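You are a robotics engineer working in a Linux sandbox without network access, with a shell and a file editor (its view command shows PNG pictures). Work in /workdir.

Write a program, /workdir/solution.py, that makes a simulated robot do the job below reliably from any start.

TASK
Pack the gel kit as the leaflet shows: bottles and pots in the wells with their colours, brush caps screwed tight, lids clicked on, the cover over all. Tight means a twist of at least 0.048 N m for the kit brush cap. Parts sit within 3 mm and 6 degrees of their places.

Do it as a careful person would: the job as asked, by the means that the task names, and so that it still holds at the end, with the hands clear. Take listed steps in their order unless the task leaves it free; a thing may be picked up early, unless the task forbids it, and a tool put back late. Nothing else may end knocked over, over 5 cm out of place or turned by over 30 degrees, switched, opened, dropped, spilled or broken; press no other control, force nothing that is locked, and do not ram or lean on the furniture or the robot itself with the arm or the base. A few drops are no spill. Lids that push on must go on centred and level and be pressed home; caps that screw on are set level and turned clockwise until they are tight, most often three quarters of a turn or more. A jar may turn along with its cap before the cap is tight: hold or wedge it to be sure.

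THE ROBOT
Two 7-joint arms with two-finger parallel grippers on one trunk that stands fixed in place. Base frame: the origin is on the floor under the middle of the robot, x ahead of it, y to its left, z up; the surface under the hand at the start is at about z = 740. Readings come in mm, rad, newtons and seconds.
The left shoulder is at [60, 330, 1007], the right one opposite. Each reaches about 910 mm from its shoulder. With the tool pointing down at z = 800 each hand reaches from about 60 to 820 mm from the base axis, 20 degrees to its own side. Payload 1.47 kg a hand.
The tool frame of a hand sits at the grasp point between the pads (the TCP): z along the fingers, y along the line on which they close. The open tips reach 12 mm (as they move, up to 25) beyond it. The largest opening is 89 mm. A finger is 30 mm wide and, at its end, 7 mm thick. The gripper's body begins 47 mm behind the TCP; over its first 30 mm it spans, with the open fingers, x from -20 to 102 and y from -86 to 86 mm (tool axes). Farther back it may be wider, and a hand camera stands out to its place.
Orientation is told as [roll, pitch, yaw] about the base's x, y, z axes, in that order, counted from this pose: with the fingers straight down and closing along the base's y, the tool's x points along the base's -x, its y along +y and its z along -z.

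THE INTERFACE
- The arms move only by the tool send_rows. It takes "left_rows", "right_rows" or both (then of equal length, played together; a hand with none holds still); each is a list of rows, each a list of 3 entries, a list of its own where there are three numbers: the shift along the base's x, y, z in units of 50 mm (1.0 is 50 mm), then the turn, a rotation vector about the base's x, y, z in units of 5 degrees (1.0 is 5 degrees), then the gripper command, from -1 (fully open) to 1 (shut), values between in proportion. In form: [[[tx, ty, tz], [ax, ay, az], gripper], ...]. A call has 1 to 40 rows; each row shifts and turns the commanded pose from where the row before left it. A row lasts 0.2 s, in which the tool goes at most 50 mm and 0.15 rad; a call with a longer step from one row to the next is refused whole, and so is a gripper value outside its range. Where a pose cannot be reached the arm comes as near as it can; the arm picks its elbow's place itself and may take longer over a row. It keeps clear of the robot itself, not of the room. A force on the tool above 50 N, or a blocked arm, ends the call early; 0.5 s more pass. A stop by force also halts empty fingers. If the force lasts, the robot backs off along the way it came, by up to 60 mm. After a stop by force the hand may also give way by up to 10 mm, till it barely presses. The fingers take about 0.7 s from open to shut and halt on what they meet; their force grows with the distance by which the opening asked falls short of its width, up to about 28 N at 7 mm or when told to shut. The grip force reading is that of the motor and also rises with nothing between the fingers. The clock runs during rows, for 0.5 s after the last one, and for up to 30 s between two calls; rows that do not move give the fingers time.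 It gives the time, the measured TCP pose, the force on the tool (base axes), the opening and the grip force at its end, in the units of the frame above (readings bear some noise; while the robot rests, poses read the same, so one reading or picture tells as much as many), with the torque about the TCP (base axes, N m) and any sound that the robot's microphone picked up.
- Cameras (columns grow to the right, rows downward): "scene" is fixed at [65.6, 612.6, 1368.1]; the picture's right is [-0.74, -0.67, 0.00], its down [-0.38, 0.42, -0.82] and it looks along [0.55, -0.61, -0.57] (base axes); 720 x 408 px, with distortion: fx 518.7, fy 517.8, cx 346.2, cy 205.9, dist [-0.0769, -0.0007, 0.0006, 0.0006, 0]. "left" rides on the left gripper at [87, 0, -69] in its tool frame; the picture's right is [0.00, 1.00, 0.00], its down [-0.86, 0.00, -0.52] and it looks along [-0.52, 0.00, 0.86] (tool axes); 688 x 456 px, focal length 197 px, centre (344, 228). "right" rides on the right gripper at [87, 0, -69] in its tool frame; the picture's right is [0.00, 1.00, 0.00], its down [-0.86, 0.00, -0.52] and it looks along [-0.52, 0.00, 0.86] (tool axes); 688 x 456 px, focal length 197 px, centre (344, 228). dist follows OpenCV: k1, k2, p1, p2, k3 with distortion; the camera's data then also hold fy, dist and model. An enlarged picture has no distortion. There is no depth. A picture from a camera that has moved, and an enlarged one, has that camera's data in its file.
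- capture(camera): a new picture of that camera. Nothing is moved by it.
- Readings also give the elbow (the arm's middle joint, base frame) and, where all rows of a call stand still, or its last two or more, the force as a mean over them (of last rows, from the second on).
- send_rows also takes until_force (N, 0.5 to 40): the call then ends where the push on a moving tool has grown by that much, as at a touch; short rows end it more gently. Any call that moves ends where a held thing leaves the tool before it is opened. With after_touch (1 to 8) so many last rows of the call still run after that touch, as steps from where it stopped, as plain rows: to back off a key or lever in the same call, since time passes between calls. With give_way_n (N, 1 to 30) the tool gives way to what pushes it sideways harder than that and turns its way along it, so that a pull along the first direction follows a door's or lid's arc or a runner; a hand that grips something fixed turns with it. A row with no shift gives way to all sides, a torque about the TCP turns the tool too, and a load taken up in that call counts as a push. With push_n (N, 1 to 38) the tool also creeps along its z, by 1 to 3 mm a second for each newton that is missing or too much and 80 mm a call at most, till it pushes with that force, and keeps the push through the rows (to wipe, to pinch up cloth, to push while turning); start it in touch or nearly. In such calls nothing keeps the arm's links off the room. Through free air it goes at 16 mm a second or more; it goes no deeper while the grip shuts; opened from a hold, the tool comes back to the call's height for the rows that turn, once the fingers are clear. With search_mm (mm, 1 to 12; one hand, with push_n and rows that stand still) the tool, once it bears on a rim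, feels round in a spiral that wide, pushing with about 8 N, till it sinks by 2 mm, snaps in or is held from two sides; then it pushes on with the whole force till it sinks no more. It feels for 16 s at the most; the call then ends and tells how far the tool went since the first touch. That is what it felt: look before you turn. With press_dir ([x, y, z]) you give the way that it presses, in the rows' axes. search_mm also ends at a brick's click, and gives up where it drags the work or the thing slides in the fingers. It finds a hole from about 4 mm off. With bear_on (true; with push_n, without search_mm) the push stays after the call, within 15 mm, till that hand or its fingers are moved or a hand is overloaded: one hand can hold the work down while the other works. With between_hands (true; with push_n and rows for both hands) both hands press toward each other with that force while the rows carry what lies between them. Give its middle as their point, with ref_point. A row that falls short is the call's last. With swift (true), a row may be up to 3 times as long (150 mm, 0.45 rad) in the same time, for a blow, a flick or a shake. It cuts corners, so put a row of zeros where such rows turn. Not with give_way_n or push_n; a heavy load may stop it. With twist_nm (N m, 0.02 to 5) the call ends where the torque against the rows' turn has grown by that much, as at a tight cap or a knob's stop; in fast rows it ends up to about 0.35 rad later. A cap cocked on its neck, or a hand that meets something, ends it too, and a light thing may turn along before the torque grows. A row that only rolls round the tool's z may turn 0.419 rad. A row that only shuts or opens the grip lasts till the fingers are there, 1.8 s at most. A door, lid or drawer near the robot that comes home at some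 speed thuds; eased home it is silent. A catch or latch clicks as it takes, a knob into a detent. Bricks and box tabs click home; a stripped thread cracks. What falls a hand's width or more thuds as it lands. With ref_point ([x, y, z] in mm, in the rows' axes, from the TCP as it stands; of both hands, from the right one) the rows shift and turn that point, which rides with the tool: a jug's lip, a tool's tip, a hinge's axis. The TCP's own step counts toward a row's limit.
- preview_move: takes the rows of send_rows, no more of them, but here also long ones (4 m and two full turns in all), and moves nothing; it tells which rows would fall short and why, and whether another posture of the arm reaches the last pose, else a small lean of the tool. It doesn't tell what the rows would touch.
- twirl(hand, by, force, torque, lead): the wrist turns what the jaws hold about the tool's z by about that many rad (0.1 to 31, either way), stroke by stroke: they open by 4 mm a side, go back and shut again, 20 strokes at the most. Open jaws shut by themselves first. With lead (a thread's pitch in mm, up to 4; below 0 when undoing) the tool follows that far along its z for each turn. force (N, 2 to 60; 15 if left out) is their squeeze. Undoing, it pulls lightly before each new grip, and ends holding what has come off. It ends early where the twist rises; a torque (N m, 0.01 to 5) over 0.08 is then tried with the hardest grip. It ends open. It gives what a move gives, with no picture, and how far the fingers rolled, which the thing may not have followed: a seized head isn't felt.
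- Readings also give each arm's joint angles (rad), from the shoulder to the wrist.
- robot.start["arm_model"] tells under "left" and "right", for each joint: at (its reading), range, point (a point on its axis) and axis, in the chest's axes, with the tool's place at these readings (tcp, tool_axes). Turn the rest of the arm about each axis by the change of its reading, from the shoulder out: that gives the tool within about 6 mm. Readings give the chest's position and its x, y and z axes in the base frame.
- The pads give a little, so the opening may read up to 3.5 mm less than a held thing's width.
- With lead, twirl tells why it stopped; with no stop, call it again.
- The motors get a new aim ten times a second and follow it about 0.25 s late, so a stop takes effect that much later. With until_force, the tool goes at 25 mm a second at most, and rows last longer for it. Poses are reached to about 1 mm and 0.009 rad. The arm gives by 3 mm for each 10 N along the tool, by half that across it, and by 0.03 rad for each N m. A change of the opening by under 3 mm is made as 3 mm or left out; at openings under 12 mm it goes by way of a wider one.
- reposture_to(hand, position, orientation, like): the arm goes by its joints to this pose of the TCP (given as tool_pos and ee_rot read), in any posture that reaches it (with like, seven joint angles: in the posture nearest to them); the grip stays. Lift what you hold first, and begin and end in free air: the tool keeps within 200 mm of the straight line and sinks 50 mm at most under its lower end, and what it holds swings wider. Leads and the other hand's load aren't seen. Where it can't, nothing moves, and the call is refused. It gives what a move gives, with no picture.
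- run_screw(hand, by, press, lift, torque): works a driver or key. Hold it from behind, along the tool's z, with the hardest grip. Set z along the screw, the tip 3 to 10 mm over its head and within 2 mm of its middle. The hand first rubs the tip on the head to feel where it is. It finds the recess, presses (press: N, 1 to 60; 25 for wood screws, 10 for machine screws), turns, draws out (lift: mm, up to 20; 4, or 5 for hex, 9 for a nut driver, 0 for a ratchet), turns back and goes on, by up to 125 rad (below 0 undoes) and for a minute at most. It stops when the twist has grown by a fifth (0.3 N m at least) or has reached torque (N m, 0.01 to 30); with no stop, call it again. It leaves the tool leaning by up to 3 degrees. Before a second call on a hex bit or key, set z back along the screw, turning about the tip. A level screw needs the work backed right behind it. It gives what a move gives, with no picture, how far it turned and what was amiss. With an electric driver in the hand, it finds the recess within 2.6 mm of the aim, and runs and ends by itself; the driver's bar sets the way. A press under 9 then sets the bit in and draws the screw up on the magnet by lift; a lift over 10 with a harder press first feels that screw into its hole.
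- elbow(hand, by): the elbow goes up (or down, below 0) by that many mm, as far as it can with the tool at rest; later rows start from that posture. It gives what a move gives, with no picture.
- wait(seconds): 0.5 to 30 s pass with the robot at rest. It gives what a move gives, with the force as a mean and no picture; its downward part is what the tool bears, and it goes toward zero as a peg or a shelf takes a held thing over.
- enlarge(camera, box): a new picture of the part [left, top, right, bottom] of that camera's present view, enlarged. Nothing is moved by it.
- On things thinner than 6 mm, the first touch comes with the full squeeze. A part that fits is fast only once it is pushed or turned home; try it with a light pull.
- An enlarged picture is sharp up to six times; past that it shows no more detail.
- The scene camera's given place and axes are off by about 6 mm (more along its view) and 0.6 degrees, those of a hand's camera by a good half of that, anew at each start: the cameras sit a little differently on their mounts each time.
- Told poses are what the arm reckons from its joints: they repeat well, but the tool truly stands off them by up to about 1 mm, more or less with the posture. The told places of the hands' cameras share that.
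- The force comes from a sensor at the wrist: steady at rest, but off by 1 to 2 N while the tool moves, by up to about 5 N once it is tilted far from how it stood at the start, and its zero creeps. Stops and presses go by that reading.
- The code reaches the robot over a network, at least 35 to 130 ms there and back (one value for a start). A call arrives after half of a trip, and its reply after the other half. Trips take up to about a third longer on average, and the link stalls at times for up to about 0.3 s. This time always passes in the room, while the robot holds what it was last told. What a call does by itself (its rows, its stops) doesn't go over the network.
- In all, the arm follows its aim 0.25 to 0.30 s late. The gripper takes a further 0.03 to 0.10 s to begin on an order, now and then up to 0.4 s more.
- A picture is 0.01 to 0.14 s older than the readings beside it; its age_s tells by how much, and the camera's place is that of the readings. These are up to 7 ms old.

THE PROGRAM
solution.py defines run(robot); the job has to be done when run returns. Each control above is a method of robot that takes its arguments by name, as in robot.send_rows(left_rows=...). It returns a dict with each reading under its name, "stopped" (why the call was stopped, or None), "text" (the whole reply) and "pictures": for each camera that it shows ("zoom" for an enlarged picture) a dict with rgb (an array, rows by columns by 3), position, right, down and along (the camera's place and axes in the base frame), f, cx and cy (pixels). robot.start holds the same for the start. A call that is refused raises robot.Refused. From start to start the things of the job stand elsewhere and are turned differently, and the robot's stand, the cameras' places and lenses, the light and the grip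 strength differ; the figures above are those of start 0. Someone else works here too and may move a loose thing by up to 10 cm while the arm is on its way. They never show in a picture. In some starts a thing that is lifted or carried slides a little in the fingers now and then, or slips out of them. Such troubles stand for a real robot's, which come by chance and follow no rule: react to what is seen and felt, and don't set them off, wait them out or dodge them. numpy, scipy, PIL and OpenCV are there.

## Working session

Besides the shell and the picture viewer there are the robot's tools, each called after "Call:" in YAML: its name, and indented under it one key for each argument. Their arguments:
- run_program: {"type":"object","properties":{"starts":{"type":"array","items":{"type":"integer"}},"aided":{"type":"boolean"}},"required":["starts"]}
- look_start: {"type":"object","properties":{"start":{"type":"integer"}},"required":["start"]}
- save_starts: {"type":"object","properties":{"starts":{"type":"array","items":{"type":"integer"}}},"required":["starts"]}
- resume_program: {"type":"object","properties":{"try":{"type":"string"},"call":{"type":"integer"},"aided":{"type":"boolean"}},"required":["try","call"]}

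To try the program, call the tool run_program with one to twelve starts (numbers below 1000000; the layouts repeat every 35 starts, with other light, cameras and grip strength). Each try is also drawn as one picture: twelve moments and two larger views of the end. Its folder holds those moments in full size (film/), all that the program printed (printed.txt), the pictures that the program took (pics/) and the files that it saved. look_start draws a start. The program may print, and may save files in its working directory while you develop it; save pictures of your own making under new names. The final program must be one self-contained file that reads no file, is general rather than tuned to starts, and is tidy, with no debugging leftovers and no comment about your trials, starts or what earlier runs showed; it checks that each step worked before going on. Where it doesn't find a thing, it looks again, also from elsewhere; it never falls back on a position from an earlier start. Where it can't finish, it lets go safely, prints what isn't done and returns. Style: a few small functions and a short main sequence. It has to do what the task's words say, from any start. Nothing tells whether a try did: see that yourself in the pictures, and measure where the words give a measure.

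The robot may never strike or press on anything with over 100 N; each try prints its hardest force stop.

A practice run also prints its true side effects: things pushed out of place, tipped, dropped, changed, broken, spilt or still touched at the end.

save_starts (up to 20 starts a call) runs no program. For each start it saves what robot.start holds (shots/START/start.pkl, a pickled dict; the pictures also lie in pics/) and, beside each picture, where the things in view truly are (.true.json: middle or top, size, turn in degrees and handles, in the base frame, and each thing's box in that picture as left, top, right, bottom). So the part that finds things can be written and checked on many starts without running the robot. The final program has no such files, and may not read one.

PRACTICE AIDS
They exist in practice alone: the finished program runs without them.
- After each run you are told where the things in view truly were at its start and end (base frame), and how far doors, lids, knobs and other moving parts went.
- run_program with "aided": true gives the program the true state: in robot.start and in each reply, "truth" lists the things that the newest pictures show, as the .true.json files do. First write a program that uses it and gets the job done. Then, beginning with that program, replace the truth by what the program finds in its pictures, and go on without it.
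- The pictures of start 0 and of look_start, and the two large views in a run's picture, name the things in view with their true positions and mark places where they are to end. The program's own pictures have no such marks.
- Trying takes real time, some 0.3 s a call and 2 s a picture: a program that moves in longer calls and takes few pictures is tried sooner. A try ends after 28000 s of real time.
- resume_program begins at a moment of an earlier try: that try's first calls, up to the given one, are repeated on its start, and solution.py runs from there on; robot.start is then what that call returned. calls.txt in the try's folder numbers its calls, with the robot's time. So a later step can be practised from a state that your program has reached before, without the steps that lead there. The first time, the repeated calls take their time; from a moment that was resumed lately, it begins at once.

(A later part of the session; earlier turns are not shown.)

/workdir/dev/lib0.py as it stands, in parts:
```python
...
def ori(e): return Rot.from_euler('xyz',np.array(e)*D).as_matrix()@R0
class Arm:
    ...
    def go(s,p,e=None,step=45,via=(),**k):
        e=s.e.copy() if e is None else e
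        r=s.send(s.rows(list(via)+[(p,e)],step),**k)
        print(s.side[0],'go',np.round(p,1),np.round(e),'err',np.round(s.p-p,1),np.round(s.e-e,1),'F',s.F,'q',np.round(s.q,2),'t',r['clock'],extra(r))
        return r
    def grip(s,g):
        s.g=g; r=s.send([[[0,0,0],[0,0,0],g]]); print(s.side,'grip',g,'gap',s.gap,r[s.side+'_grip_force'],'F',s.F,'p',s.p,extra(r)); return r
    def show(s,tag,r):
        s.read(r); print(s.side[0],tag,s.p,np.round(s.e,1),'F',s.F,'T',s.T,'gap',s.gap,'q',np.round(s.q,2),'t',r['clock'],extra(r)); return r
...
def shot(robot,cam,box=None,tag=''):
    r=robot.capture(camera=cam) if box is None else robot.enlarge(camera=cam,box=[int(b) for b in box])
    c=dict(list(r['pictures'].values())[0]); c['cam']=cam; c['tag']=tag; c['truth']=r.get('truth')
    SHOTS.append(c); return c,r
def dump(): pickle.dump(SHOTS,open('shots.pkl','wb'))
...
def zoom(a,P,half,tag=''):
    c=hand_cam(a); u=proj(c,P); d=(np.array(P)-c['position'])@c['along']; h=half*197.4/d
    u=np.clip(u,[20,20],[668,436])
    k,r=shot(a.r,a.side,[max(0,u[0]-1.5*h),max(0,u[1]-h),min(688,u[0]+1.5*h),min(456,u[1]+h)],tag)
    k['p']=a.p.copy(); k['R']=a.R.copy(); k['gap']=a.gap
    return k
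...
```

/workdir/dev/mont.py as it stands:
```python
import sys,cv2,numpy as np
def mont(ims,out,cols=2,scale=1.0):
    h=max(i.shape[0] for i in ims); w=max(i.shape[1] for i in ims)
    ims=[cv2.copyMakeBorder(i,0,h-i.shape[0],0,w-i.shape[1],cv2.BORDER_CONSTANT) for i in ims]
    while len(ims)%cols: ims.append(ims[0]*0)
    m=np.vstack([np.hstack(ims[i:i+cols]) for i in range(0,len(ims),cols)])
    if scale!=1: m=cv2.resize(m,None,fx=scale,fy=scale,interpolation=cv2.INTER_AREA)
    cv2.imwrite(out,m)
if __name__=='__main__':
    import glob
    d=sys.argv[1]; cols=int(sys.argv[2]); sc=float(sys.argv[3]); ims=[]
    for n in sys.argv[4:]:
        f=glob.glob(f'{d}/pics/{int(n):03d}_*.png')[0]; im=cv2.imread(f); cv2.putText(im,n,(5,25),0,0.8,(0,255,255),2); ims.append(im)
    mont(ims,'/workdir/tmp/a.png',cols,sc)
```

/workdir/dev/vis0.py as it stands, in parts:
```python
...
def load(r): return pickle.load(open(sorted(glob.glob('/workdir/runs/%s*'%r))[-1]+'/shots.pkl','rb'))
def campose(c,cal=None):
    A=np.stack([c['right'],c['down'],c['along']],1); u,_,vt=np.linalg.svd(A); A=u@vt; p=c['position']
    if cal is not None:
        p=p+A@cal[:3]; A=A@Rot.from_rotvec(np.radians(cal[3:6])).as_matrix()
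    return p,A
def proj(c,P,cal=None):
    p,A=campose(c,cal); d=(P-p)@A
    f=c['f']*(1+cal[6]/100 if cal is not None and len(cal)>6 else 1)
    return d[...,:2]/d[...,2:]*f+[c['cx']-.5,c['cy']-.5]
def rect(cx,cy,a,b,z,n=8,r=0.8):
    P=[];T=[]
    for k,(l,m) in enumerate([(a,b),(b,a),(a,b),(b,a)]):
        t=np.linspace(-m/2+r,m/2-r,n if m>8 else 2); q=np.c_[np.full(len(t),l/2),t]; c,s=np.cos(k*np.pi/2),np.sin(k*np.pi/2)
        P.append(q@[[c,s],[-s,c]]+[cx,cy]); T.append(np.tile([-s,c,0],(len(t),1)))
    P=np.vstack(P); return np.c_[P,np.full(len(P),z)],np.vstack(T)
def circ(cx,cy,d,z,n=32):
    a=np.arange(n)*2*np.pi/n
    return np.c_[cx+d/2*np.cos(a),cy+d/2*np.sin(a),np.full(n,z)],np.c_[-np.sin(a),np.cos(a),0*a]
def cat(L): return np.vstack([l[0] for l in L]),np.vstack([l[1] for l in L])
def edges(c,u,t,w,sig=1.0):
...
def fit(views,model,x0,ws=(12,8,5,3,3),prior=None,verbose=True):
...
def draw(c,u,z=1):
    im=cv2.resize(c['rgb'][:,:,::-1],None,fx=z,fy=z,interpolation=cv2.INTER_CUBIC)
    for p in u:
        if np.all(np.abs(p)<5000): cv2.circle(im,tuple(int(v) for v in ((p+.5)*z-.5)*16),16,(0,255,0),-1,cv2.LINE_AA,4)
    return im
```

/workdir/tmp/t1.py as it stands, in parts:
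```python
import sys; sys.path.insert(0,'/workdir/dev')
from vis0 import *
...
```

```bash
cd /workdir; cat > tmp/t2.py <<'EOF'
import sys; sys.path.insert(0,'/workdir/dev')
from vis0 import *
from mont import mont
S=load('005'); V=S[:10]
names='x y yaw z bx pitch bw px pd kw sx sy sl sw kx'.split()
x0=[624.4,-1,-0.6,767, 46,48,27.4,0,33.2,25.5,-42,47,81.7,5.3,0]+[0.28,-.92,6,.35,-.31,.61,0]+[0]*7
def tray(x):
    _,_,_,z,bx,pi,bw,px,pd,kw,sx,sy,sl,sw,kx=x[:15]
    L=[rect(bx,pi*k,bw,bw,z,5) for k in(-1.5,-.5,.5,1.5)]+[circ(px,pi*k,pd,z,20) for k in(-.5,.5,1.5)]+[rect(kx,-1.5*pi,kw,kw,z,5)]+[rect(sx,sy*k,sw,sl,z) for k in(-1,1)]
    P,T=cat(L); R=Rot.from_euler('z',x[2],degrees=True).as_matrix()
    return P@R.T+[x[0],x[1],0],T@R.T
def model(x,c):
    P,T=tray(x); cal=x[15:22] if c['cam']=='left' else x[22:29]
    u=proj(c,P,cal); return u,proj(c,P+T*.1,cal)-u
pr=lambda x:np.r_[x[15:]*.05,x[7]*100,x[21]*100,x[28]*100]
x=fit(V[:6],model,x0,ws=(8,5,3,3,2),prior=pr)
print({n:float(v) for n,v in zip(names,np.round(x,2))}); print(x[15:22],x[22:])
def m(y,c):
    z=x.copy(); z[22:28]=y; return model(z,c)
best=None
for k in range(12):
    y=fit([V[8]],m,np.random.randn(6)*[3,3,3,0,0,0],ws=(14,8,5,3),prior=lambda y:y*[.1,.1,.1,1,1,1],verbose=False)
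    u,t=m(y,V[8]); e,n,ok=edges(V[8],u,t,3); sc=(ok&(abs(((u-e)*n).sum(1))<.7)).mean()
    if best is None or sc>best[0]: best=sc,y
print(best); x[22:28]=best[1]
x=fit(V,model,x,ws=(8,5,3,3,2),prior=pr)
print({n:float(v) for n,v in zip(names,np.round(x,2))}); print(x[15:22],x[22:])
pickle.dump(x,open('tmp/tray0.pkl','wb'))
for c in V:
    def m(y,c):
        z=x.copy(); z[:4]+=y; return model(z,c)
    print(c['cam'],fit([c],m,np.zeros(4),ws=(3,2,2),verbose=False), np.round(c['R'].T@(c['position']-c['p']),1))
mont([draw(c,model(x,c)[0]) for c in (V[0],V[3],V[6],V[9])],'tmp/a.png',2)
EOF
python tmp/t2.py
```

```text
median res 0.14436466445159174 955
{'x': 624.4, 'y': -0.98, 'yaw': -0.82, 'z': 766.65, 'bx': 45.89, 'pitch': 47.91, 'bw': 27.27, 'px': 0.0, 'pd': 33.12, 'kw': 25.44, 'sx': -41.89, 'sy': 46.95, 'sl': 81.33, 'sw': 5.31, 'kx': 0.02}
[ 0.6  -1.    6.45  0.33 -0.39  0.79 -0.  ] [0. 0. 0. 0. 0. 0. 0.]
(np.float64(0.93), array([ 4.02, -2.63,  2.34, -0.28, -0.15,  0.53]))
median res 0.149012913722879 1275
{'x': 624.38, 'y': -0.95, 'yaw': -0.64, 'z': 766.67, 'bx': 45.9, 'pitch': 47.93, 'bw': 27.27, 'px': 0.0, 'pd': 33.09, 'kw': 25.43, 'sx': -41.94, 'sy': 46.93, 'sl': 81.34, 'sw': 5.27, 'kx': 0.01}
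[ 0.36 -0.99  6.34  0.33 -0.33  0.63 -0.  ] [ 3.02 -2.52  2.37 -0.25  0.09  0.41 -0.  ]
left [0.07 0.03 0.   0.02] [ 86.5  -0.2 -68.5]
left [ 0.1   0.02 -0.02 -0.15] [ 86.8  -0.7 -70.4]
left [-0.06 -0.15  0.04  0.17] [ 87.8   1.  -69.4]
left [ 0.   -0.28  0.04 -0.06] [ 87.2   1.4 -69.4]
left [ 0.04  0.08 -0.04  0.13] [ 87.3  -0.1 -69.5]
left [-0.09  0.06 -0.01 -0.22] [ 85.9   0.8 -70.1]
right [-1.27  1.54 -0.02 -0.21] [ 86.5  -0.3 -71.2]
right [-0.02 -0.05  0.03  0.17] [ 87.3  -0.5 -70. ]
right [-0.06  0.06 -0.01 -0.13] [ 86.8  -0.8 -69.9]
right [ 1.5   1.28  0.05 -0.34] [ 87.4   0.3 -69.8]
```

View /workdir/tmp/a.png

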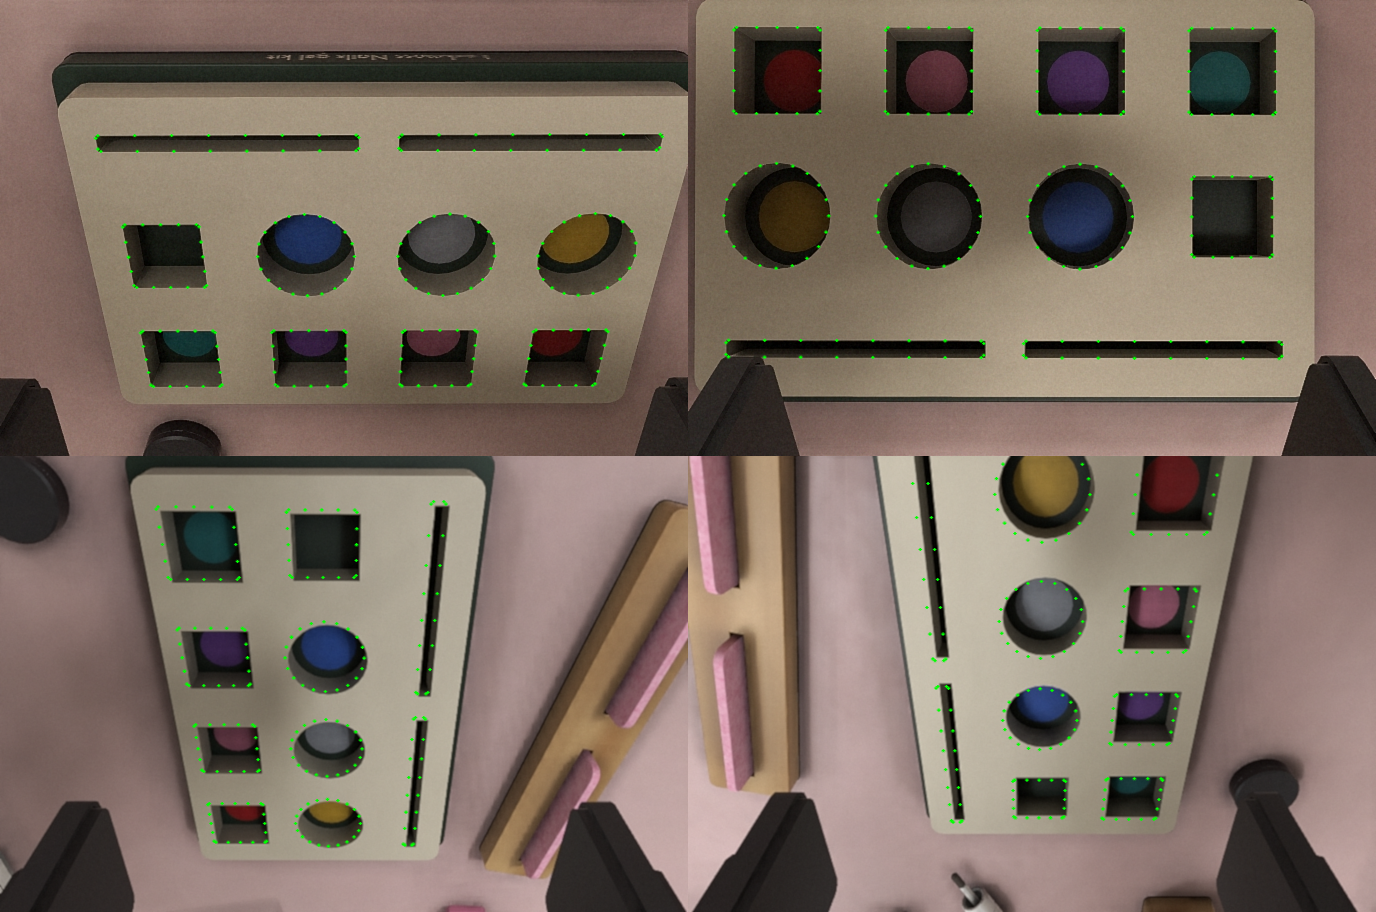

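```bash
cd /workdir; cat > tmp/t3.py <<'EOF'
import sys; sys.path.insert(0,'/workdir/dev')
from vis0 import *
S=load('005')
L=[rect(46,48*k,27.3,27.3,0,5) for k in(-1.5,-.5,.5,1.5)]+[circ(0,48*k,33.15,0,20) for k in(-.5,.5,1.5)]+[rect(0,-72,25.4,25.4,0,5)]+[rect(-42,47*k,5.3,81.4,0) for k in(-1,1)]
P0,T0=cat(L)
def model(x,c):
    R=Rot.from_euler('z',x[2],degrees=True).as_matrix(); P=P0@R.T+[x[0],x[1],x[3]]; T=T0@R.T
    u=proj(c,P,x[4:]); return u,proj(c,P+T*.1,x[4:])-u
cal={}
for V,c0 in ((S[:6],[0.36,-0.99,6.34,0.33,-0.33,0.63]),(S[6:10],[ 4.5,-3.5,2.37,-0.25,0.09,0.41])):
    x=fit(V,model,[624.4,-1,-.6,766.6]+c0,ws=(14,12,10,8,5,3,3,2),prior=lambda x:x[4:]*.02)
    print(x); cal[V[0]['cam']]=x[4:]
    for c in V:
        def m(y,c):
            z=x.copy(); z[:4]+=y; return model(z,c)
        print(c['cam'],fit([c],m,np.zeros(4),ws=(3,2,2),verbose=False))
pickle.dump(cal,open('tmp/cal0.pkl','wb'))
EOF
python tmp/t3.py
```

```text
median res 0.1575001711814204 964
[624.4   -0.97  -0.78 766.67   0.58  -0.98   5.99   0.33  -0.38   0.76]
left [ 0.07  0.03 -0.01  0.  ]
left [ 0.12  0.04 -0.03 -0.18]
left [-0.05 -0.1   0.04  0.19]
left [ 0.   -0.28  0.04 -0.04]
left [ 0.03  0.08 -0.05  0.12]
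left [-0.08  0.08 -0.02 -0.22]
median res 0.1429555611978552 599
[624.32   0.59  -0.05 766.61   0.66  -2.95   2.01  -0.35   0.32  -0.13]
right [ 0.05  0.07 -0.03 -0.1 ]
right [-0.   -0.07 -0.01  0.13]
right [-0.07  0.05  0.02 -0.11]
right [ 0.03 -0.01  0.02 -0.17]
```

```bash
cd /workdir; cat >> dev/vis0.py <<'EOF'
def ring(d,z,n=32):
    a=np.arange(n)*2*np.pi/n; return np.c_[d/2*np.cos(a),d/2*np.sin(a),np.full(n,z)]
def sq(a,b,z,r=0.):
    t=np.linspace(0,np.pi/2,4); o=[]
    for k,(sx,sy) in enumerate([(1,1),(-1,1),(-1,-1),(1,-1)]):
        o.append(np.c_[sx*(a/2-r)+r*np.cos(t+k*np.pi/2),sy*(b/2-r)+r*np.sin(t+k*np.pi/2),np.full(4,z)])
    return np.vstack(o)
def silfit(views,shape,x0,cal,ws=(14,10,6,4,3,3),prior=None,inner=None):
    x=np.array(x0,float)
    for w in ws:
        M=[]
        for c in views:
            U=[proj(c,p,cal[c['cam']]) for p in shape(x)]; H=[cv2.convexHull(u.astype('f4'),returnPoints=False)[:,0] for u in U]
            off=np.cumsum([0]+[len(u) for u in U]); I=[];J=[];Tt=[]
            for k,(u,h) in enumerate(zip(U,H)):
                h2=np.roll(h,-1); ln=np.linalg.norm(u[h2]-u[h],axis=1); cs=np.r_[0,np.cumsum(ln)]
                for s in np.arange(3,cs[-1],6):
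                    e=np.searchsorted(cs,s)-1; t=(s-cs[e])/ln[e]; q=u[h[e]]*(1-t)+u[h2[e]]*t
                    if all(m==k or cv2.pointPolygonTest(U[m][H[m]].astype('f4'),tuple(map(float,q)),True)<-3 for m in range(len(U))):
                        I.append(off[k]+h[e]);J.append(off[k]+h2[e]);Tt.append(t)
            if inner:
                for k,a,b in inner:
                    for i in range(a,b): I.append(off[k]+i);J.append(off[k]+(i+1 if i+1<b else a));Tt.append(.5)
            u=np.vstack(U); Tt=np.array(Tt)[:,None]; q=u[I]*(1-Tt)+u[J]*Tt
            M.append((I,J,Tt)+edges(c,q,u[J]-u[I],w))
        def pts(x):
            P=np.vstack(shape(x)); return [proj(c,P[I]*(1-t)+P[J]*t,cal[c['cam']]) for c,(I,J,t,e,n,ok) in zip(views,M)]
        def res(x):
            return np.concatenate([((u-e)*n).sum(1)[ok] for u,(I,J,t,e,n,ok) in zip(pts(x),M)]+[prior(x) if prior else []])
        s=least_squares(res,x,loss='cauchy',f_scale=max(.7,w/4),x_scale='jac',max_nfev=15); x=s.x
    print('res',np.round(np.median(abs(s.fun)),2),x)
    return x,[draw(c,u) for c,u in zip(views,pts(x))]
def place(pcs,p,e): R=Rot.from_euler('xyz',e,degrees=True).as_matrix(); return [q@R.T+p for q in pcs]
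EOF
cat > tmp/t4.py <<'EOF'
import sys; sys.path.insert(0,'/workdir/dev')
from vis0 import *
from mont import mont
S=load('005'); cal=pickle.load(open('tmp/cal0.pkl','rb')); ims=[]
V=np.vstack
def run(views,shape,x0,sig,**k):
    x0=np.array(x0,float); x,im=silfit([S[i] for i in views],shape,x0,cal,prior=lambda x:(x-x0)/np.array(sig),**k); ims.extend(im); return x
print('cap x y z yaw d L ch stem brushd brushstart tip')
run([13,14],lambda x:place([V([ring(x[4],0),ring(x[4],x[5]-x[6]),ring(x[4]-2*x[6],x[5])]),V([ring(x[7],0),ring(x[7],-x[9])]),V([ring(x[8],-x[9]),ring(x[8],-x[10]+1.5),ring(x[8]-3,-x[10])])],x[:3],[0,-90,x[3]]),[506.5,-219.5,749,210,17.5,34,1.2,4.2,4.6,14,25],[9,9,3,9,1,3,1,1,1,3,3],ws=(30,20,14,10,6,4,3,3))
print('pot x y z d h1 d2 h')
run([15],lambda x:place([V([ring(x[3]-2,0),ring(x[3],1),ring(x[3],x[4]-1),ring(x[3]-2,x[4])]),V([ring(x[5],x[4]),ring(x[5],x[6]-1),ring(x[5]-2,x[6])])],x[:3],[0,0,0]),[434,-204,740,32,22,28,30],[2,2,.3,1,3,2,1],ws=(20,14,10,6,4,3,3),inner=[(1,64,96)])
print('lid x y z d h ch')
def onz(c,u,z): p,A=campose(c,cal[c['cam']]); d=A@[(u[0]-c['cx'])/c['f'],(u[1]-c['cy'])/c['f'],1]; return p+d*(z-p[2])/d[2]
q=onz(S[16],(277,228),751)
run([16],lambda x:place([V([ring(x[3],0),ring(x[3],x[4]-x[5]),ring(x[3]-2*x[5],x[4])])],x[:3],[0,0,0]),[q[0],q[1],740,35,11,1],[2,2,.1,1,1,1],ws=(20,14,10,6,4,3,3))
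print('block')
run([19],lambda x:place([V([sq(x[4],x[4],0,x[6]),sq(x[4],x[4],x[5],x[6])])],x[:3],[0,0,x[3]]),[629,-338,740,86,24,55,1],[2,2,.1,2,1,1,1])
print('bottle x y x y x y z yaws w hb r hs dn h')
def bot(x,p,yaw): return place([V([sq(x[10]-2*x[16],x[10]-2*x[16],0,x[12]),sq(x[10],x[10],x[16],x[12]),sq(x[10],x[10],x[11],x[12]),sq(x[17],x[17],x[13],4)]),V([ring(x[14],x[13]),ring(x[14],x[15])])],[p[0],p[1],x[6]],[0,0,yaw])
x0=np.array([539,182,424,214,426,274,740,-94,140,-95,26,27,2,30,12,40,.5,20.]); sig=np.array([3]*6+[.2,3,3,3,1,3,1,2,1,1,.5,3])
for v,i in ((21,0),(20,1),(20,2)):
    x=run([v],lambda x:bot(x,x[2*i:2*i+2],x[7+i]),x0,sig,ws=(30,20,14,10,6,4,3,3),inner=[(1,32,64)])
print('knob')
run([22,23,24,25],lambda x:place([V([sq(x[4],x[5],0,1.5),sq(x[4],x[5],x[6]-1.5,1.5),sq(x[4]-3,x[5]-3,x[6],.1)])],x[:3],[0,0,x[3]]),[705,275,832,101,50,13,20],[5,5,3,3,5,3,5],ws=(40,30,20,14,10,6,4,3,3))
print('rest')
run([10,11,12],lambda x:place([V([sq(x[4],x[5],0,3),sq(x[4],x[5],x[6],3)])],x[:3],[0,0,x[3]]),[705,-280,740,0,44,176,30],[9,9,.2,3,5,9,5],ws=(40,30,20,14,10,6,4,3,3))
mont(ims,'tmp/a.png',4,.6)
EOF
python tmp/t4.py
```

```text
cap x y z yaw d L ch stem brushd brushstart tip
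res 0.16 [ 508.16 -218.76  749.15  210.02   17.12   34.05    0.64    4.39    4.78   13.98   25.11]
pot x y z d h1 d2 h
res 0.17 [ 433.02 -204.55  740.01   31.74   24.15   27.75   29.72]
lid x y z d h ch
res 0.11 [ 475.8  -318.33  740.     34.06   10.88    1.02]
block
res 0.13 [ 628.8  -338.2   740.     86.07   24.09   53.99    1.07]
bottle x y x y x y z yaws w hb r hs dn h
res 0.2 [540.25 181.63 424.   214.   426.   274.   740.   -94.68 140.   -95.    26.01  27.05   4.7   28.92   7.59  39.66   0.63  24.12]
res 0.22 [539.   182.   424.36 212.8  426.   274.   740.   -94.   139.18 -95.    22.51  30.26  -0.86  30.     7.51  40.89   0.37  20.  ]
res 0.16 [539.   182.   424.   214.   425.65 273.88 740.   -94.   140.   -96.02  26.6   25.89   5.26  28.84   9.76  40.17   0.55  23.41]
knob
res 0.11 [705.26 274.94 833.46 100.56  48.64  10.44  15.27]
rest
res 0.12 [ 715.27 -269.34  739.66   -0.04   44.05  169.77   32.18]
```

View /workdir/tmp/a.png

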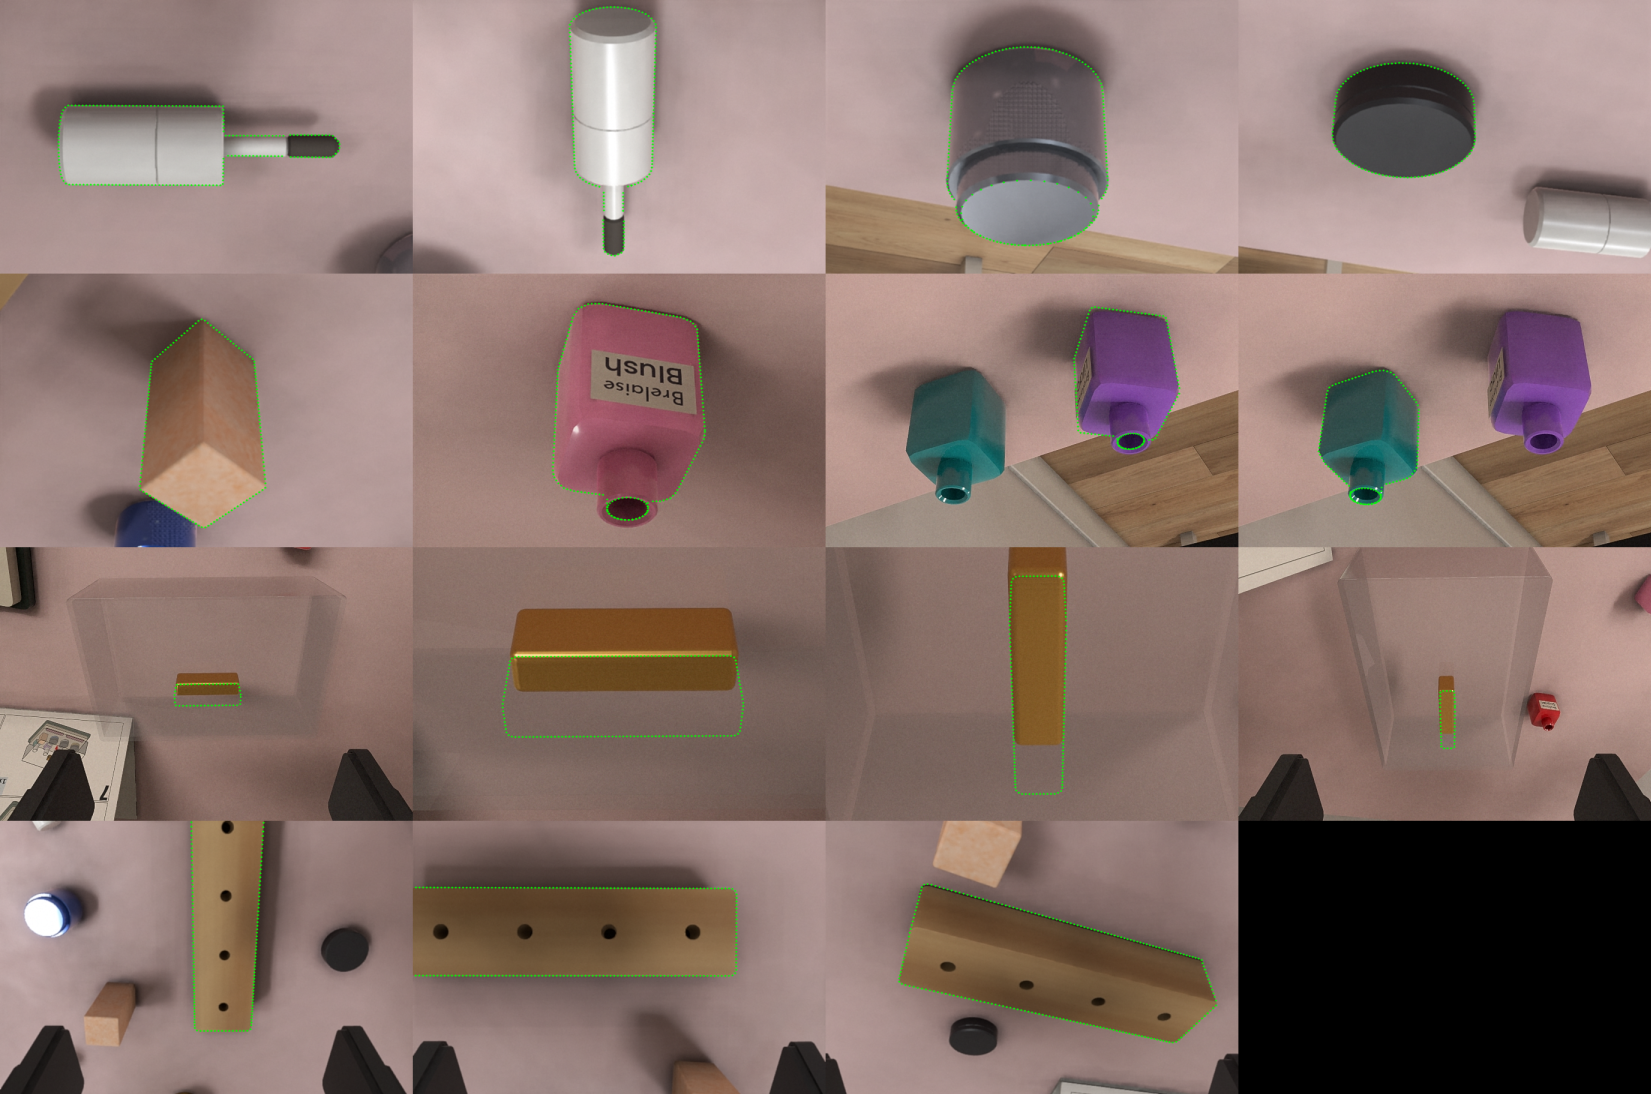

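```bash
cd /workdir; cat > tmp/t5.py <<'EOF'
import sys; sys.path.insert(0,'/workdir/dev')
from vis0 import *
from mont import mont
S=load('005'); cal=pickle.load(open('tmp/cal0.pkl','rb')); ims=[]
V=np.vstack
def run(views,shape,x0,sig,**k):
    x0=np.array(x0,float); x,im=silfit([S[i] for i in views],shape,x0,cal,prior=lambda x:(x-x0)/np.array(sig),**k); ims.extend(im); return x
print('bottle x y z yaw w hb r hs dn h ch ws')
def bot(x): return place([V([sq(x[4]-2*x[10],x[4]-2*x[10],0,x[6]),sq(x[4],x[4],x[10],x[6]),sq(x[4],x[4],x[5],x[6]),sq(x[11],x[11],x[7],4)]),V([ring(x[8],x[7]),ring(x[8],x[9])])],x[:3],[0,0,x[3]])
for v,p in ((21,[540.2,181.6,740,-94.6]),(20,[424.3,213,740,139.5]),(20,[425.7,273.9,740,-96])):
    run([v],bot,p+[26,26.5,4,29,11.2,40,.6,22],[2,2,.1,2,.5,1,1,1,.5,.3,.5,2],ws=(6,4,3,3))
print('knob')
run([22,23,24,25],lambda x:place([V([sq(x[4],x[5],0,1.5),sq(x[4],x[5],x[6]-1.,1.5),sq(x[4]-2,x[5]-2,x[6],.5)])],x[:3],[0,0,x[3]]),[705,275,818,101,50,12,14],[5,5,3,3,5,3,5],ws=(20,14,10,6,4,3,3))
print('cover')
run([22,25],lambda x:place([V([sq(x[4],x[5],0,.1),sq(x[4],x[5],x[6],.1)])],x[:3],[0,0,x[3]]),[705,275.5,740,101,204,134,78],[5,5,.2,3,5,3,5],ws=(10,6,4,3,3))
print('tray')
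run([0,1,2,4,5],lambda x:place([V([sq(x[4],x[5],0,6),sq(x[4],x[5],x[6],6)]),V([sq(x[7],x[8],x[6],5),sq(x[7],x[8],26.6,5)])],x[:3],[0,0,x[3]]),[626,-1,740,-.8,138,208,12,126,196],[5,5,.2,1,5,5,5,5,5],ws=(14,10,6,4,3,3))
print('rack')
run([17,18],lambda x:place([V([sq(x[4],x[5],0,3),sq(x[4],x[5],x[6],3)])],x[:3],[0,0,x[3]]),[494.5,22,740,-13,40,210,14],[5,5,.2,1,5,9,5],ws=(14,10,6,4,3,3))
for p in ([506,73.5],[483,-28.5]):
  run([17,18],lambda x:place([V([sq(x[5],80,0,.1),sq(x[5],x[4],26-x[6],.1),sq(x[5],x[4]-2*x[6]*.3,26-x[6]*.3,.1),sq(x[5],x[4]-2*x[6],26,.1)])],x[:3],[0,0,x[3]]),p+[744,-13,80,4,6],[5,5,1,1,2,1,2],ws=(4,3,3))
mont(ims[:3]+ims[4:5]+ims[7:10]+ims[13:14]+ims[14:18],'tmp/a.png',4,.6)
EOF
python tmp/t5.py
```

```text
bottle x y z yaw w hb r hs dn h ch ws
res 0.22 [540.37 181.66 740.   -94.6   26.07  26.89   4.75  28.92  11.11  40.03   0.53  23.86]
res 0.27 [424.04 212.72 740.   139.38  25.06  29.03   3.23  29.    11.17  39.32   0.68  22.  ]
res 0.17 [426.08 273.49 740.   -96.33  26.12  26.16   4.5   29.12  11.16  39.93   0.8   23.57]
knob
res 0.13 [705.19 275.24 816.7  100.61  49.45  11.85  16.33]
cover
res 0.13 [705.82 275.23 736.24 100.67 203.17 133.55  79.35]
tray
res 0.12 [630.4   -0.99 740.09  -0.81 138.29 209.15   1.56 125.78 195.75]
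rack
res 0.19 [494.47  22.46 739.14 -12.87  40.48 212.75  12.5 ]
res 0.07 [506.07  73.17 743.5  -12.87  80.27   4.1    5.3 ]
res 0.07 [482.85 -28.69 743.85 -12.85  80.42   3.87   5.63]
```

View /workdir/tmp/a.png

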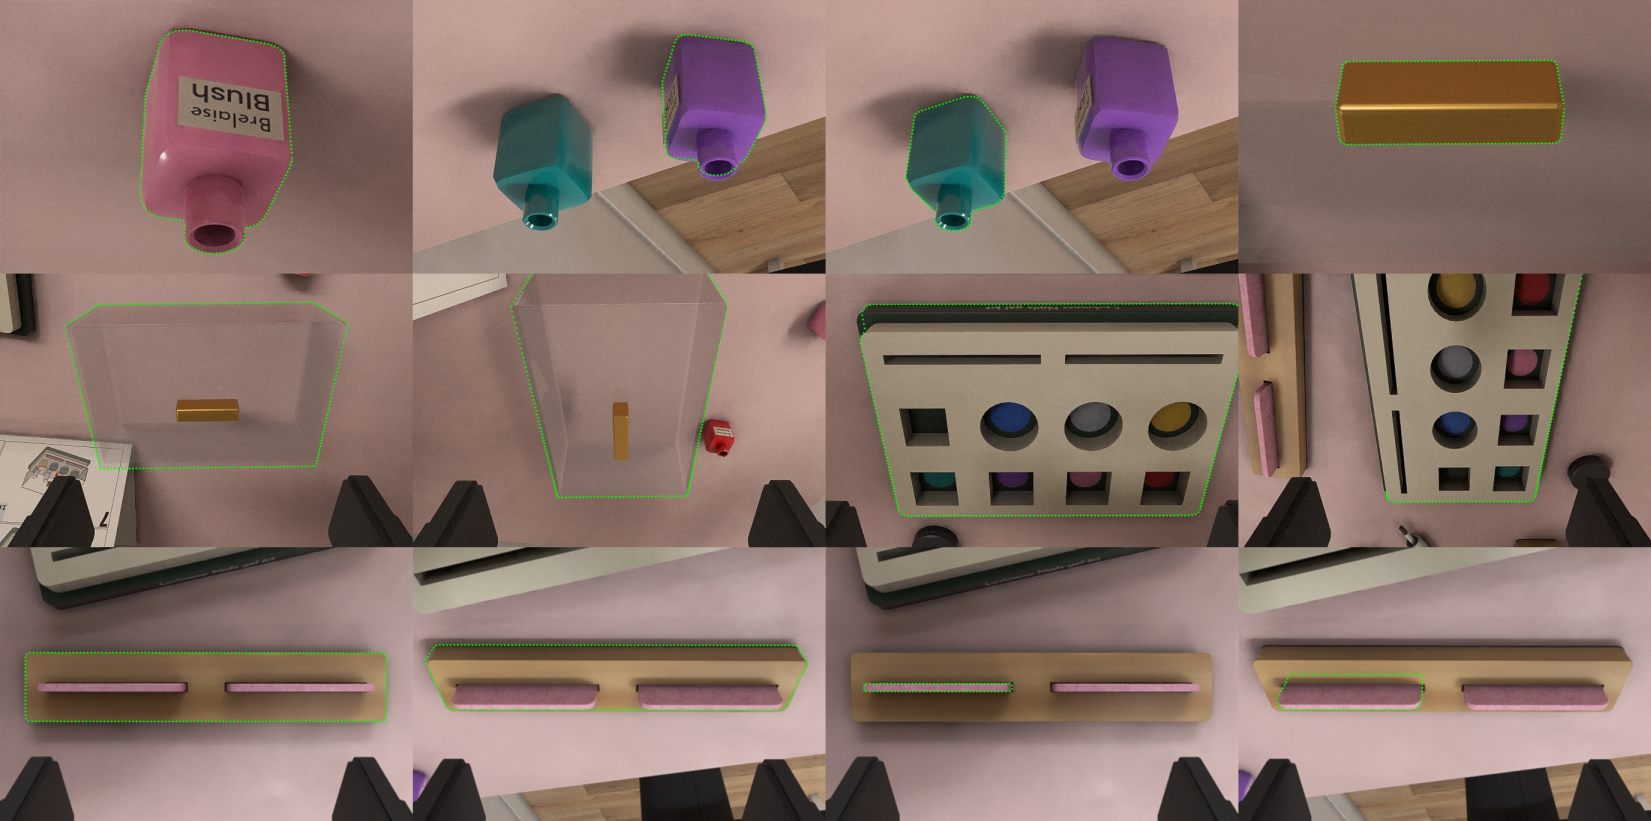

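```bash
cd /workdir; cat >> dev/lib0.py <<'EOF'
def G(w): return float(np.clip(1-2*w/88.7,-1,1))
def still(a,n=3,**k): return a.show('still',a.r.send_rows(**{a.side+'_rows':[[[0,0,0],[0,0,0],a.g]]*n},**k))
def tr(r,name): print('   truth',[(t['centre'],t['yaw'],t['tilt']) for t in r.get('truth',[]) if name in t['name']])
def tool(a,P,e,off): return np.array(P,float)-ori(e)@np.array(off,float)
EOF
cat > dev/e2.py <<'EOF'
def run(robot):
  try:
    L=Arm(robot,'left'); Rr=Arm(robot,'right')
    L.go([480,420,850],[0,0,180])
    still(L); L.show('wait',robot.wait(seconds=1))
    for w in [88,70,55,44,35,26,17,6]:
        L.grip(G(w)); L.go([480,420,772]); L.go([480,420,745],until_force=3,step=4); still(L); L.go([480,420,775])
    L.go([480,420,880]); L.grip(G(44))
    e=[0,0,175.4]
    L.go([540.3,181.6,880],e); L.go([540.3,181.6,778.5],e); still(L); zoom(L,[540.3,181.6,760],30,'pre')
    L.grip(G(18)); zoom(L,[540.3,181.6,760],30,'held')
    L.go([540.3,181.6,850]); e=[0,0,179.2]; W=np.array([670.7,22.4])
    L.go([*W,850],e); L.go([*W,812],e); still(L); zoom(L,[*W,775],45,'hover')
    L.go([*W,785],e,until_force=4,step=3); still(L); c=zoom(L,[*W,775],45,'in')
    L.grip(G(36)); r=L.go([*W,880],e); c=zoom(L,[*W,775],45,'in'); tr(c,'pink')
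    L.go([450,330,950],[0,0,180])
    # cap
    d=np.array([np.cos(30*D),np.sin(30*D),0]); C=np.array([508.2,-218.8,748.6])-d*20
    e=[0,-30,30]; off=[8,0,20]; p=tool(Rr,C,e,off); Rr.grip(G(36))
    Rr.go(p+[0,0,120],e); Rr.go(p+[0,0,20],e);  Rr.go(p,e,until_force=3,step=4); still(Rr); zoom(Rr,C,35,'pre')
    Rr.grip(G(8)); zoom(Rr,C,35,'held'); Rr.go(p+[0,0,130],e)
    N=np.array([670.3,24.6,792]); e=[0,60,210]
    p=tool(Rr,N+[0,0,25+20],e,off)
    Rr.go(p+[-100,-60,70],[0,0,210]); Rr.go(p+[0,0,30],e); Rr.go(p+[0,0,5],e); still(Rr); c=zoom(Rr,N+[0,0,35],30,'hover'); tr(c,'cap')
    shot(robot,'scene',[300,150,400,230],'scene')
    Rr.go(p+[0,0,-36],e,until_force=3,step=3); still(Rr); c=zoom(Rr,N+[0,0,5],30,'in'); tr(c,'cap')
    shot(robot,'scene',[300,150,400,230],'scene')
    Rr.grip(G(30)); c,r=shot(robot,'scene',[300,150,400,230],'scene'); tr(c,'cap')
    Rr.go(Rr.p-Rr.R[:,2]*50,e); Rr.go([450,-300,950],[0,0,180])
    L.grip(G(34)); L.go([*W,880],[0,0,180]); L.go([*W,826],[0,0,180],until_force=3); zoom(L,[*W,805],30,'top')
    L.grip(G(10)); zoom(L,[*W,805],30,'top')
    for i in range(2):
        r=L.show('twirl',robot.twirl(hand='left',by=9,force=15,torque=.07,lead=2.5)); print(r['text'][-900:])
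        c=zoom(L,[*W,805],30,'twirl'); tr(c,'cap'); tr(c,'pink')
  finally:
    dump()
EOF
cat dev/lib0.py dev/e2.py > solution.py
```

```text
(no output)
```

Call:
run_program:
  starts: [0]
  aided: true

```text
start 0: the program ran to its end; ended at 123 s after 96 calls; force stops 0; side effects: none; picture: runs/006_start0/film.png
truly, at the start (base frame, mm): red kit bottle middle [585.0, 329.0, 760.0], turned 0.0 degrees; pink kit bottle middle [539.0, 182.0, 760.0], turned -94.0 degrees; purple kit bottle middle [424.0, 214.0, 760.0], turned 140.0 degrees; teal kit bottle middle [426.0, 274.0, 760.0], turned -95.0 degrees; gold glitter pot middle [680.0, -462.0, 755.0], turned -138.0 degrees; silver glitter pot middle [434.0, -205.0, 755.0], turned 15.0 degrees; blue glitter pot middle [591.0, -265.0, 755.0], turned -81.0 degrees; buffing block middle [629.0, -339.0, 768.0], turned 86.0 degrees; mini emery board middle [506.0, 73.0, 757.0], turned -103.0 degrees; mini emery board middle [483.0, -29.0, 757.0], turned -103.0 degrees; clear kit cover middle [705.0, 276.0, 786.0], turned 101.0 degrees; kit brush cap middle [453.0, -394.0, 748.0], turned -172.0 degrees; kit brush cap middle [512.0, -217.0, 749.0], turned 120.0 degrees; kit brush cap middle [558.0, -423.0, 749.0], turned -44.0 degrees; kit brush cap middle [584.0, -179.0, 749.0], turned -155.0 degrees; pot lid middle [745.0, -85.0, 745.0], turned 34.0 degrees
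truly, at the end (base frame, mm): red kit bottle middle [585.0, 329.0, 760.0], turned 0.0 degrees; pink kit bottle middle [671.0, 23.0, 772.0], turned -89.0 degrees; purple kit bottle middle [424.0, 214.0, 760.0], turned 140.0 degrees; teal kit bottle middle [426.0, 274.0, 760.0], turned -95.0 degrees; gold glitter pot middle [680.0, -462.0, 755.0], turned -138.0 degrees; silver glitter pot middle [434.0, -205.0, 755.0], turned 15.0 degrees; blue glitter pot middle [591.0, -265.0, 755.0], turned -81.0 degrees; buffing block middle [629.0, -339.0, 768.0], turned 86.0 degrees; mini emery board middle [506.0, 73.0, 757.0], turned -103.0 degrees; mini emery board middle [483.0, -29.0, 757.0], turned -103.0 degrees; clear kit cover middle [705.0, 276.0, 786.0], turned 101.0 degrees; kit brush cap middle [453.0, -394.0, 748.0], turned -172.0 degrees; kit brush cap middle [512.0, -217.0, 748.0], turned 119.0 degrees; kit brush cap middle [558.0, -423.0, 749.0], turned -44.0 degrees; kit brush cap middle [584.0, -179.0, 749.0], turned -155.0 degrees; pot lid middle [745.0, -85.0, 745.0], turned 34.0 degrees
1 -0.1  0.1] T [ 0.02 -0.01  0.  ] gap 0.0 q [ 0.42  0.91  0.08  1.1  -0.07  1.14  0.5 ] t 120.7 ['fingers rolled: 0.0', 'strokes: 0', 'stopped: the jaws are shut, and hold nothing']
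clock: 120.7
left_tool_pos: [670.2, 23.0, 826.3]
left_ee_rot: [0.0, 0.002, 3.142]
left_force: [-0.1, -0.1, 0.1]
left_mean force: [-0.04, -0.06, -0.02]
left_torque: [0.02, -0.01, 0.0]
left_finger_gap: 0.0
left_grip_force: 22.6
left_joint angles: [0.421, 0.909, 0.08, 1.096, -0.07, 1.138, 0.497]
left_elbow: [299.0, 218.9, 1146.0]
right_tool_pos: [449.1, -300.0, 949.7]
right_ee_rot: [0.003, 0.007, -3.14]
right_force: [-0.5, 0.6, -0.1]
right_mean force: [-0.61, 0.77, -0.09]
right_torque: [-0.09, -0.09, 0.0]
right_finger_gap: 30.1
right_grip_force: 0.0
right_joint angles: [-0.642, -0.323, 0.67, 2.349, 0.225, 1.052, -0.11]
right_elbow: [35.9, -272.0, 1298.0]
chest position: [0.1, -0.1, 1007.0]
chest axes: [[1.0, 0.0, 0.0], [0.0, 1.0, 0.0], [0.0, 0.0, 1.0]]
fingers rolled: 0.0
strokes: 0
stopped: the jaws are shut, and hold nothing
   truth [([453.0, -394.0, 748.0], -172.0, 90), ([512.0, -217.0, 748.0], 119.0, 90), ([558.0, -423.0, 749.0], -44.0, 90), ([584.0, -179.0, 749.0], -155.0, 90)]
   truth [([671.0, 23.0, 772.0], -89.0, 0)]
l twirl [670.2  23.  826.3] [0.0e+00 1.0e-01 1.8e+02] F [ 0.  -0.2  0. ] T [0.03 0.   0.  ] gap 0.0 q [ 0.42  0.91  0.08  1.1  -0.07  1.14  0.5 ] t 123.0 ['fingers rolled: 0.0', 'strokes: 0', 'stopped: the jaws are shut, and hold nothing']
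clock: 123.0
left_tool_pos: [670.2, 23.0, 826.3]
left_ee_rot: [0.0, 0.002, 3.142]
left_force: [0.0, -0.2, 0.0]
left_mean force: [-0.03, -0.06, -0.01]
left_torque: [0.03, 0.0, 0.0]
left_finger_gap: 0.0
left_grip_force: 22.5
left_joint angles: [0.421, 0.909, 0.08, 1.096, -0.07, 1.138, 0.497]
left_elbow: [299.0, 218.9, 1146.0]
right_tool_pos: [449.1, -300.0, 949.7]
right_ee_rot: [0.003, 0.007, -3.14]
right_force: [-0.4, 0.7, -0.3]
right_mean force: [-0.56, 0.76, -0.09]
right_torque: [-0.09, -0.07, 0.0]
right_finger_gap: 30.1
right_grip_force: 0.0
right_joint angles: [-0.642, -0.323, 0.67, 2.349, 0.225, 1.052, -0.11]
right_elbow: [35.9, -272.0, 1298.0]
chest position: [0.1, -0.1, 1007.0]
chest axes: [[1.0, 0.0, 0.0], [0.0, 1.0, 0.0], [0.0, 0.0, 1.0]]
fingers rolled: 0.0
strokes: 0
stopped: the jaws are shut, and hold nothing
   truth [([453.0, -394.0, 748.0], -172.0, 90), ([512.0, -217.0, 748.0], 119.0, 90), ([558.0, -423.0, 749.0], -44.0, 90), ([584.0, -179.0, 749.0], -155.0, 90)]
   truth [([671.0, 23.0, 772.0], -89.0, 0)]
```

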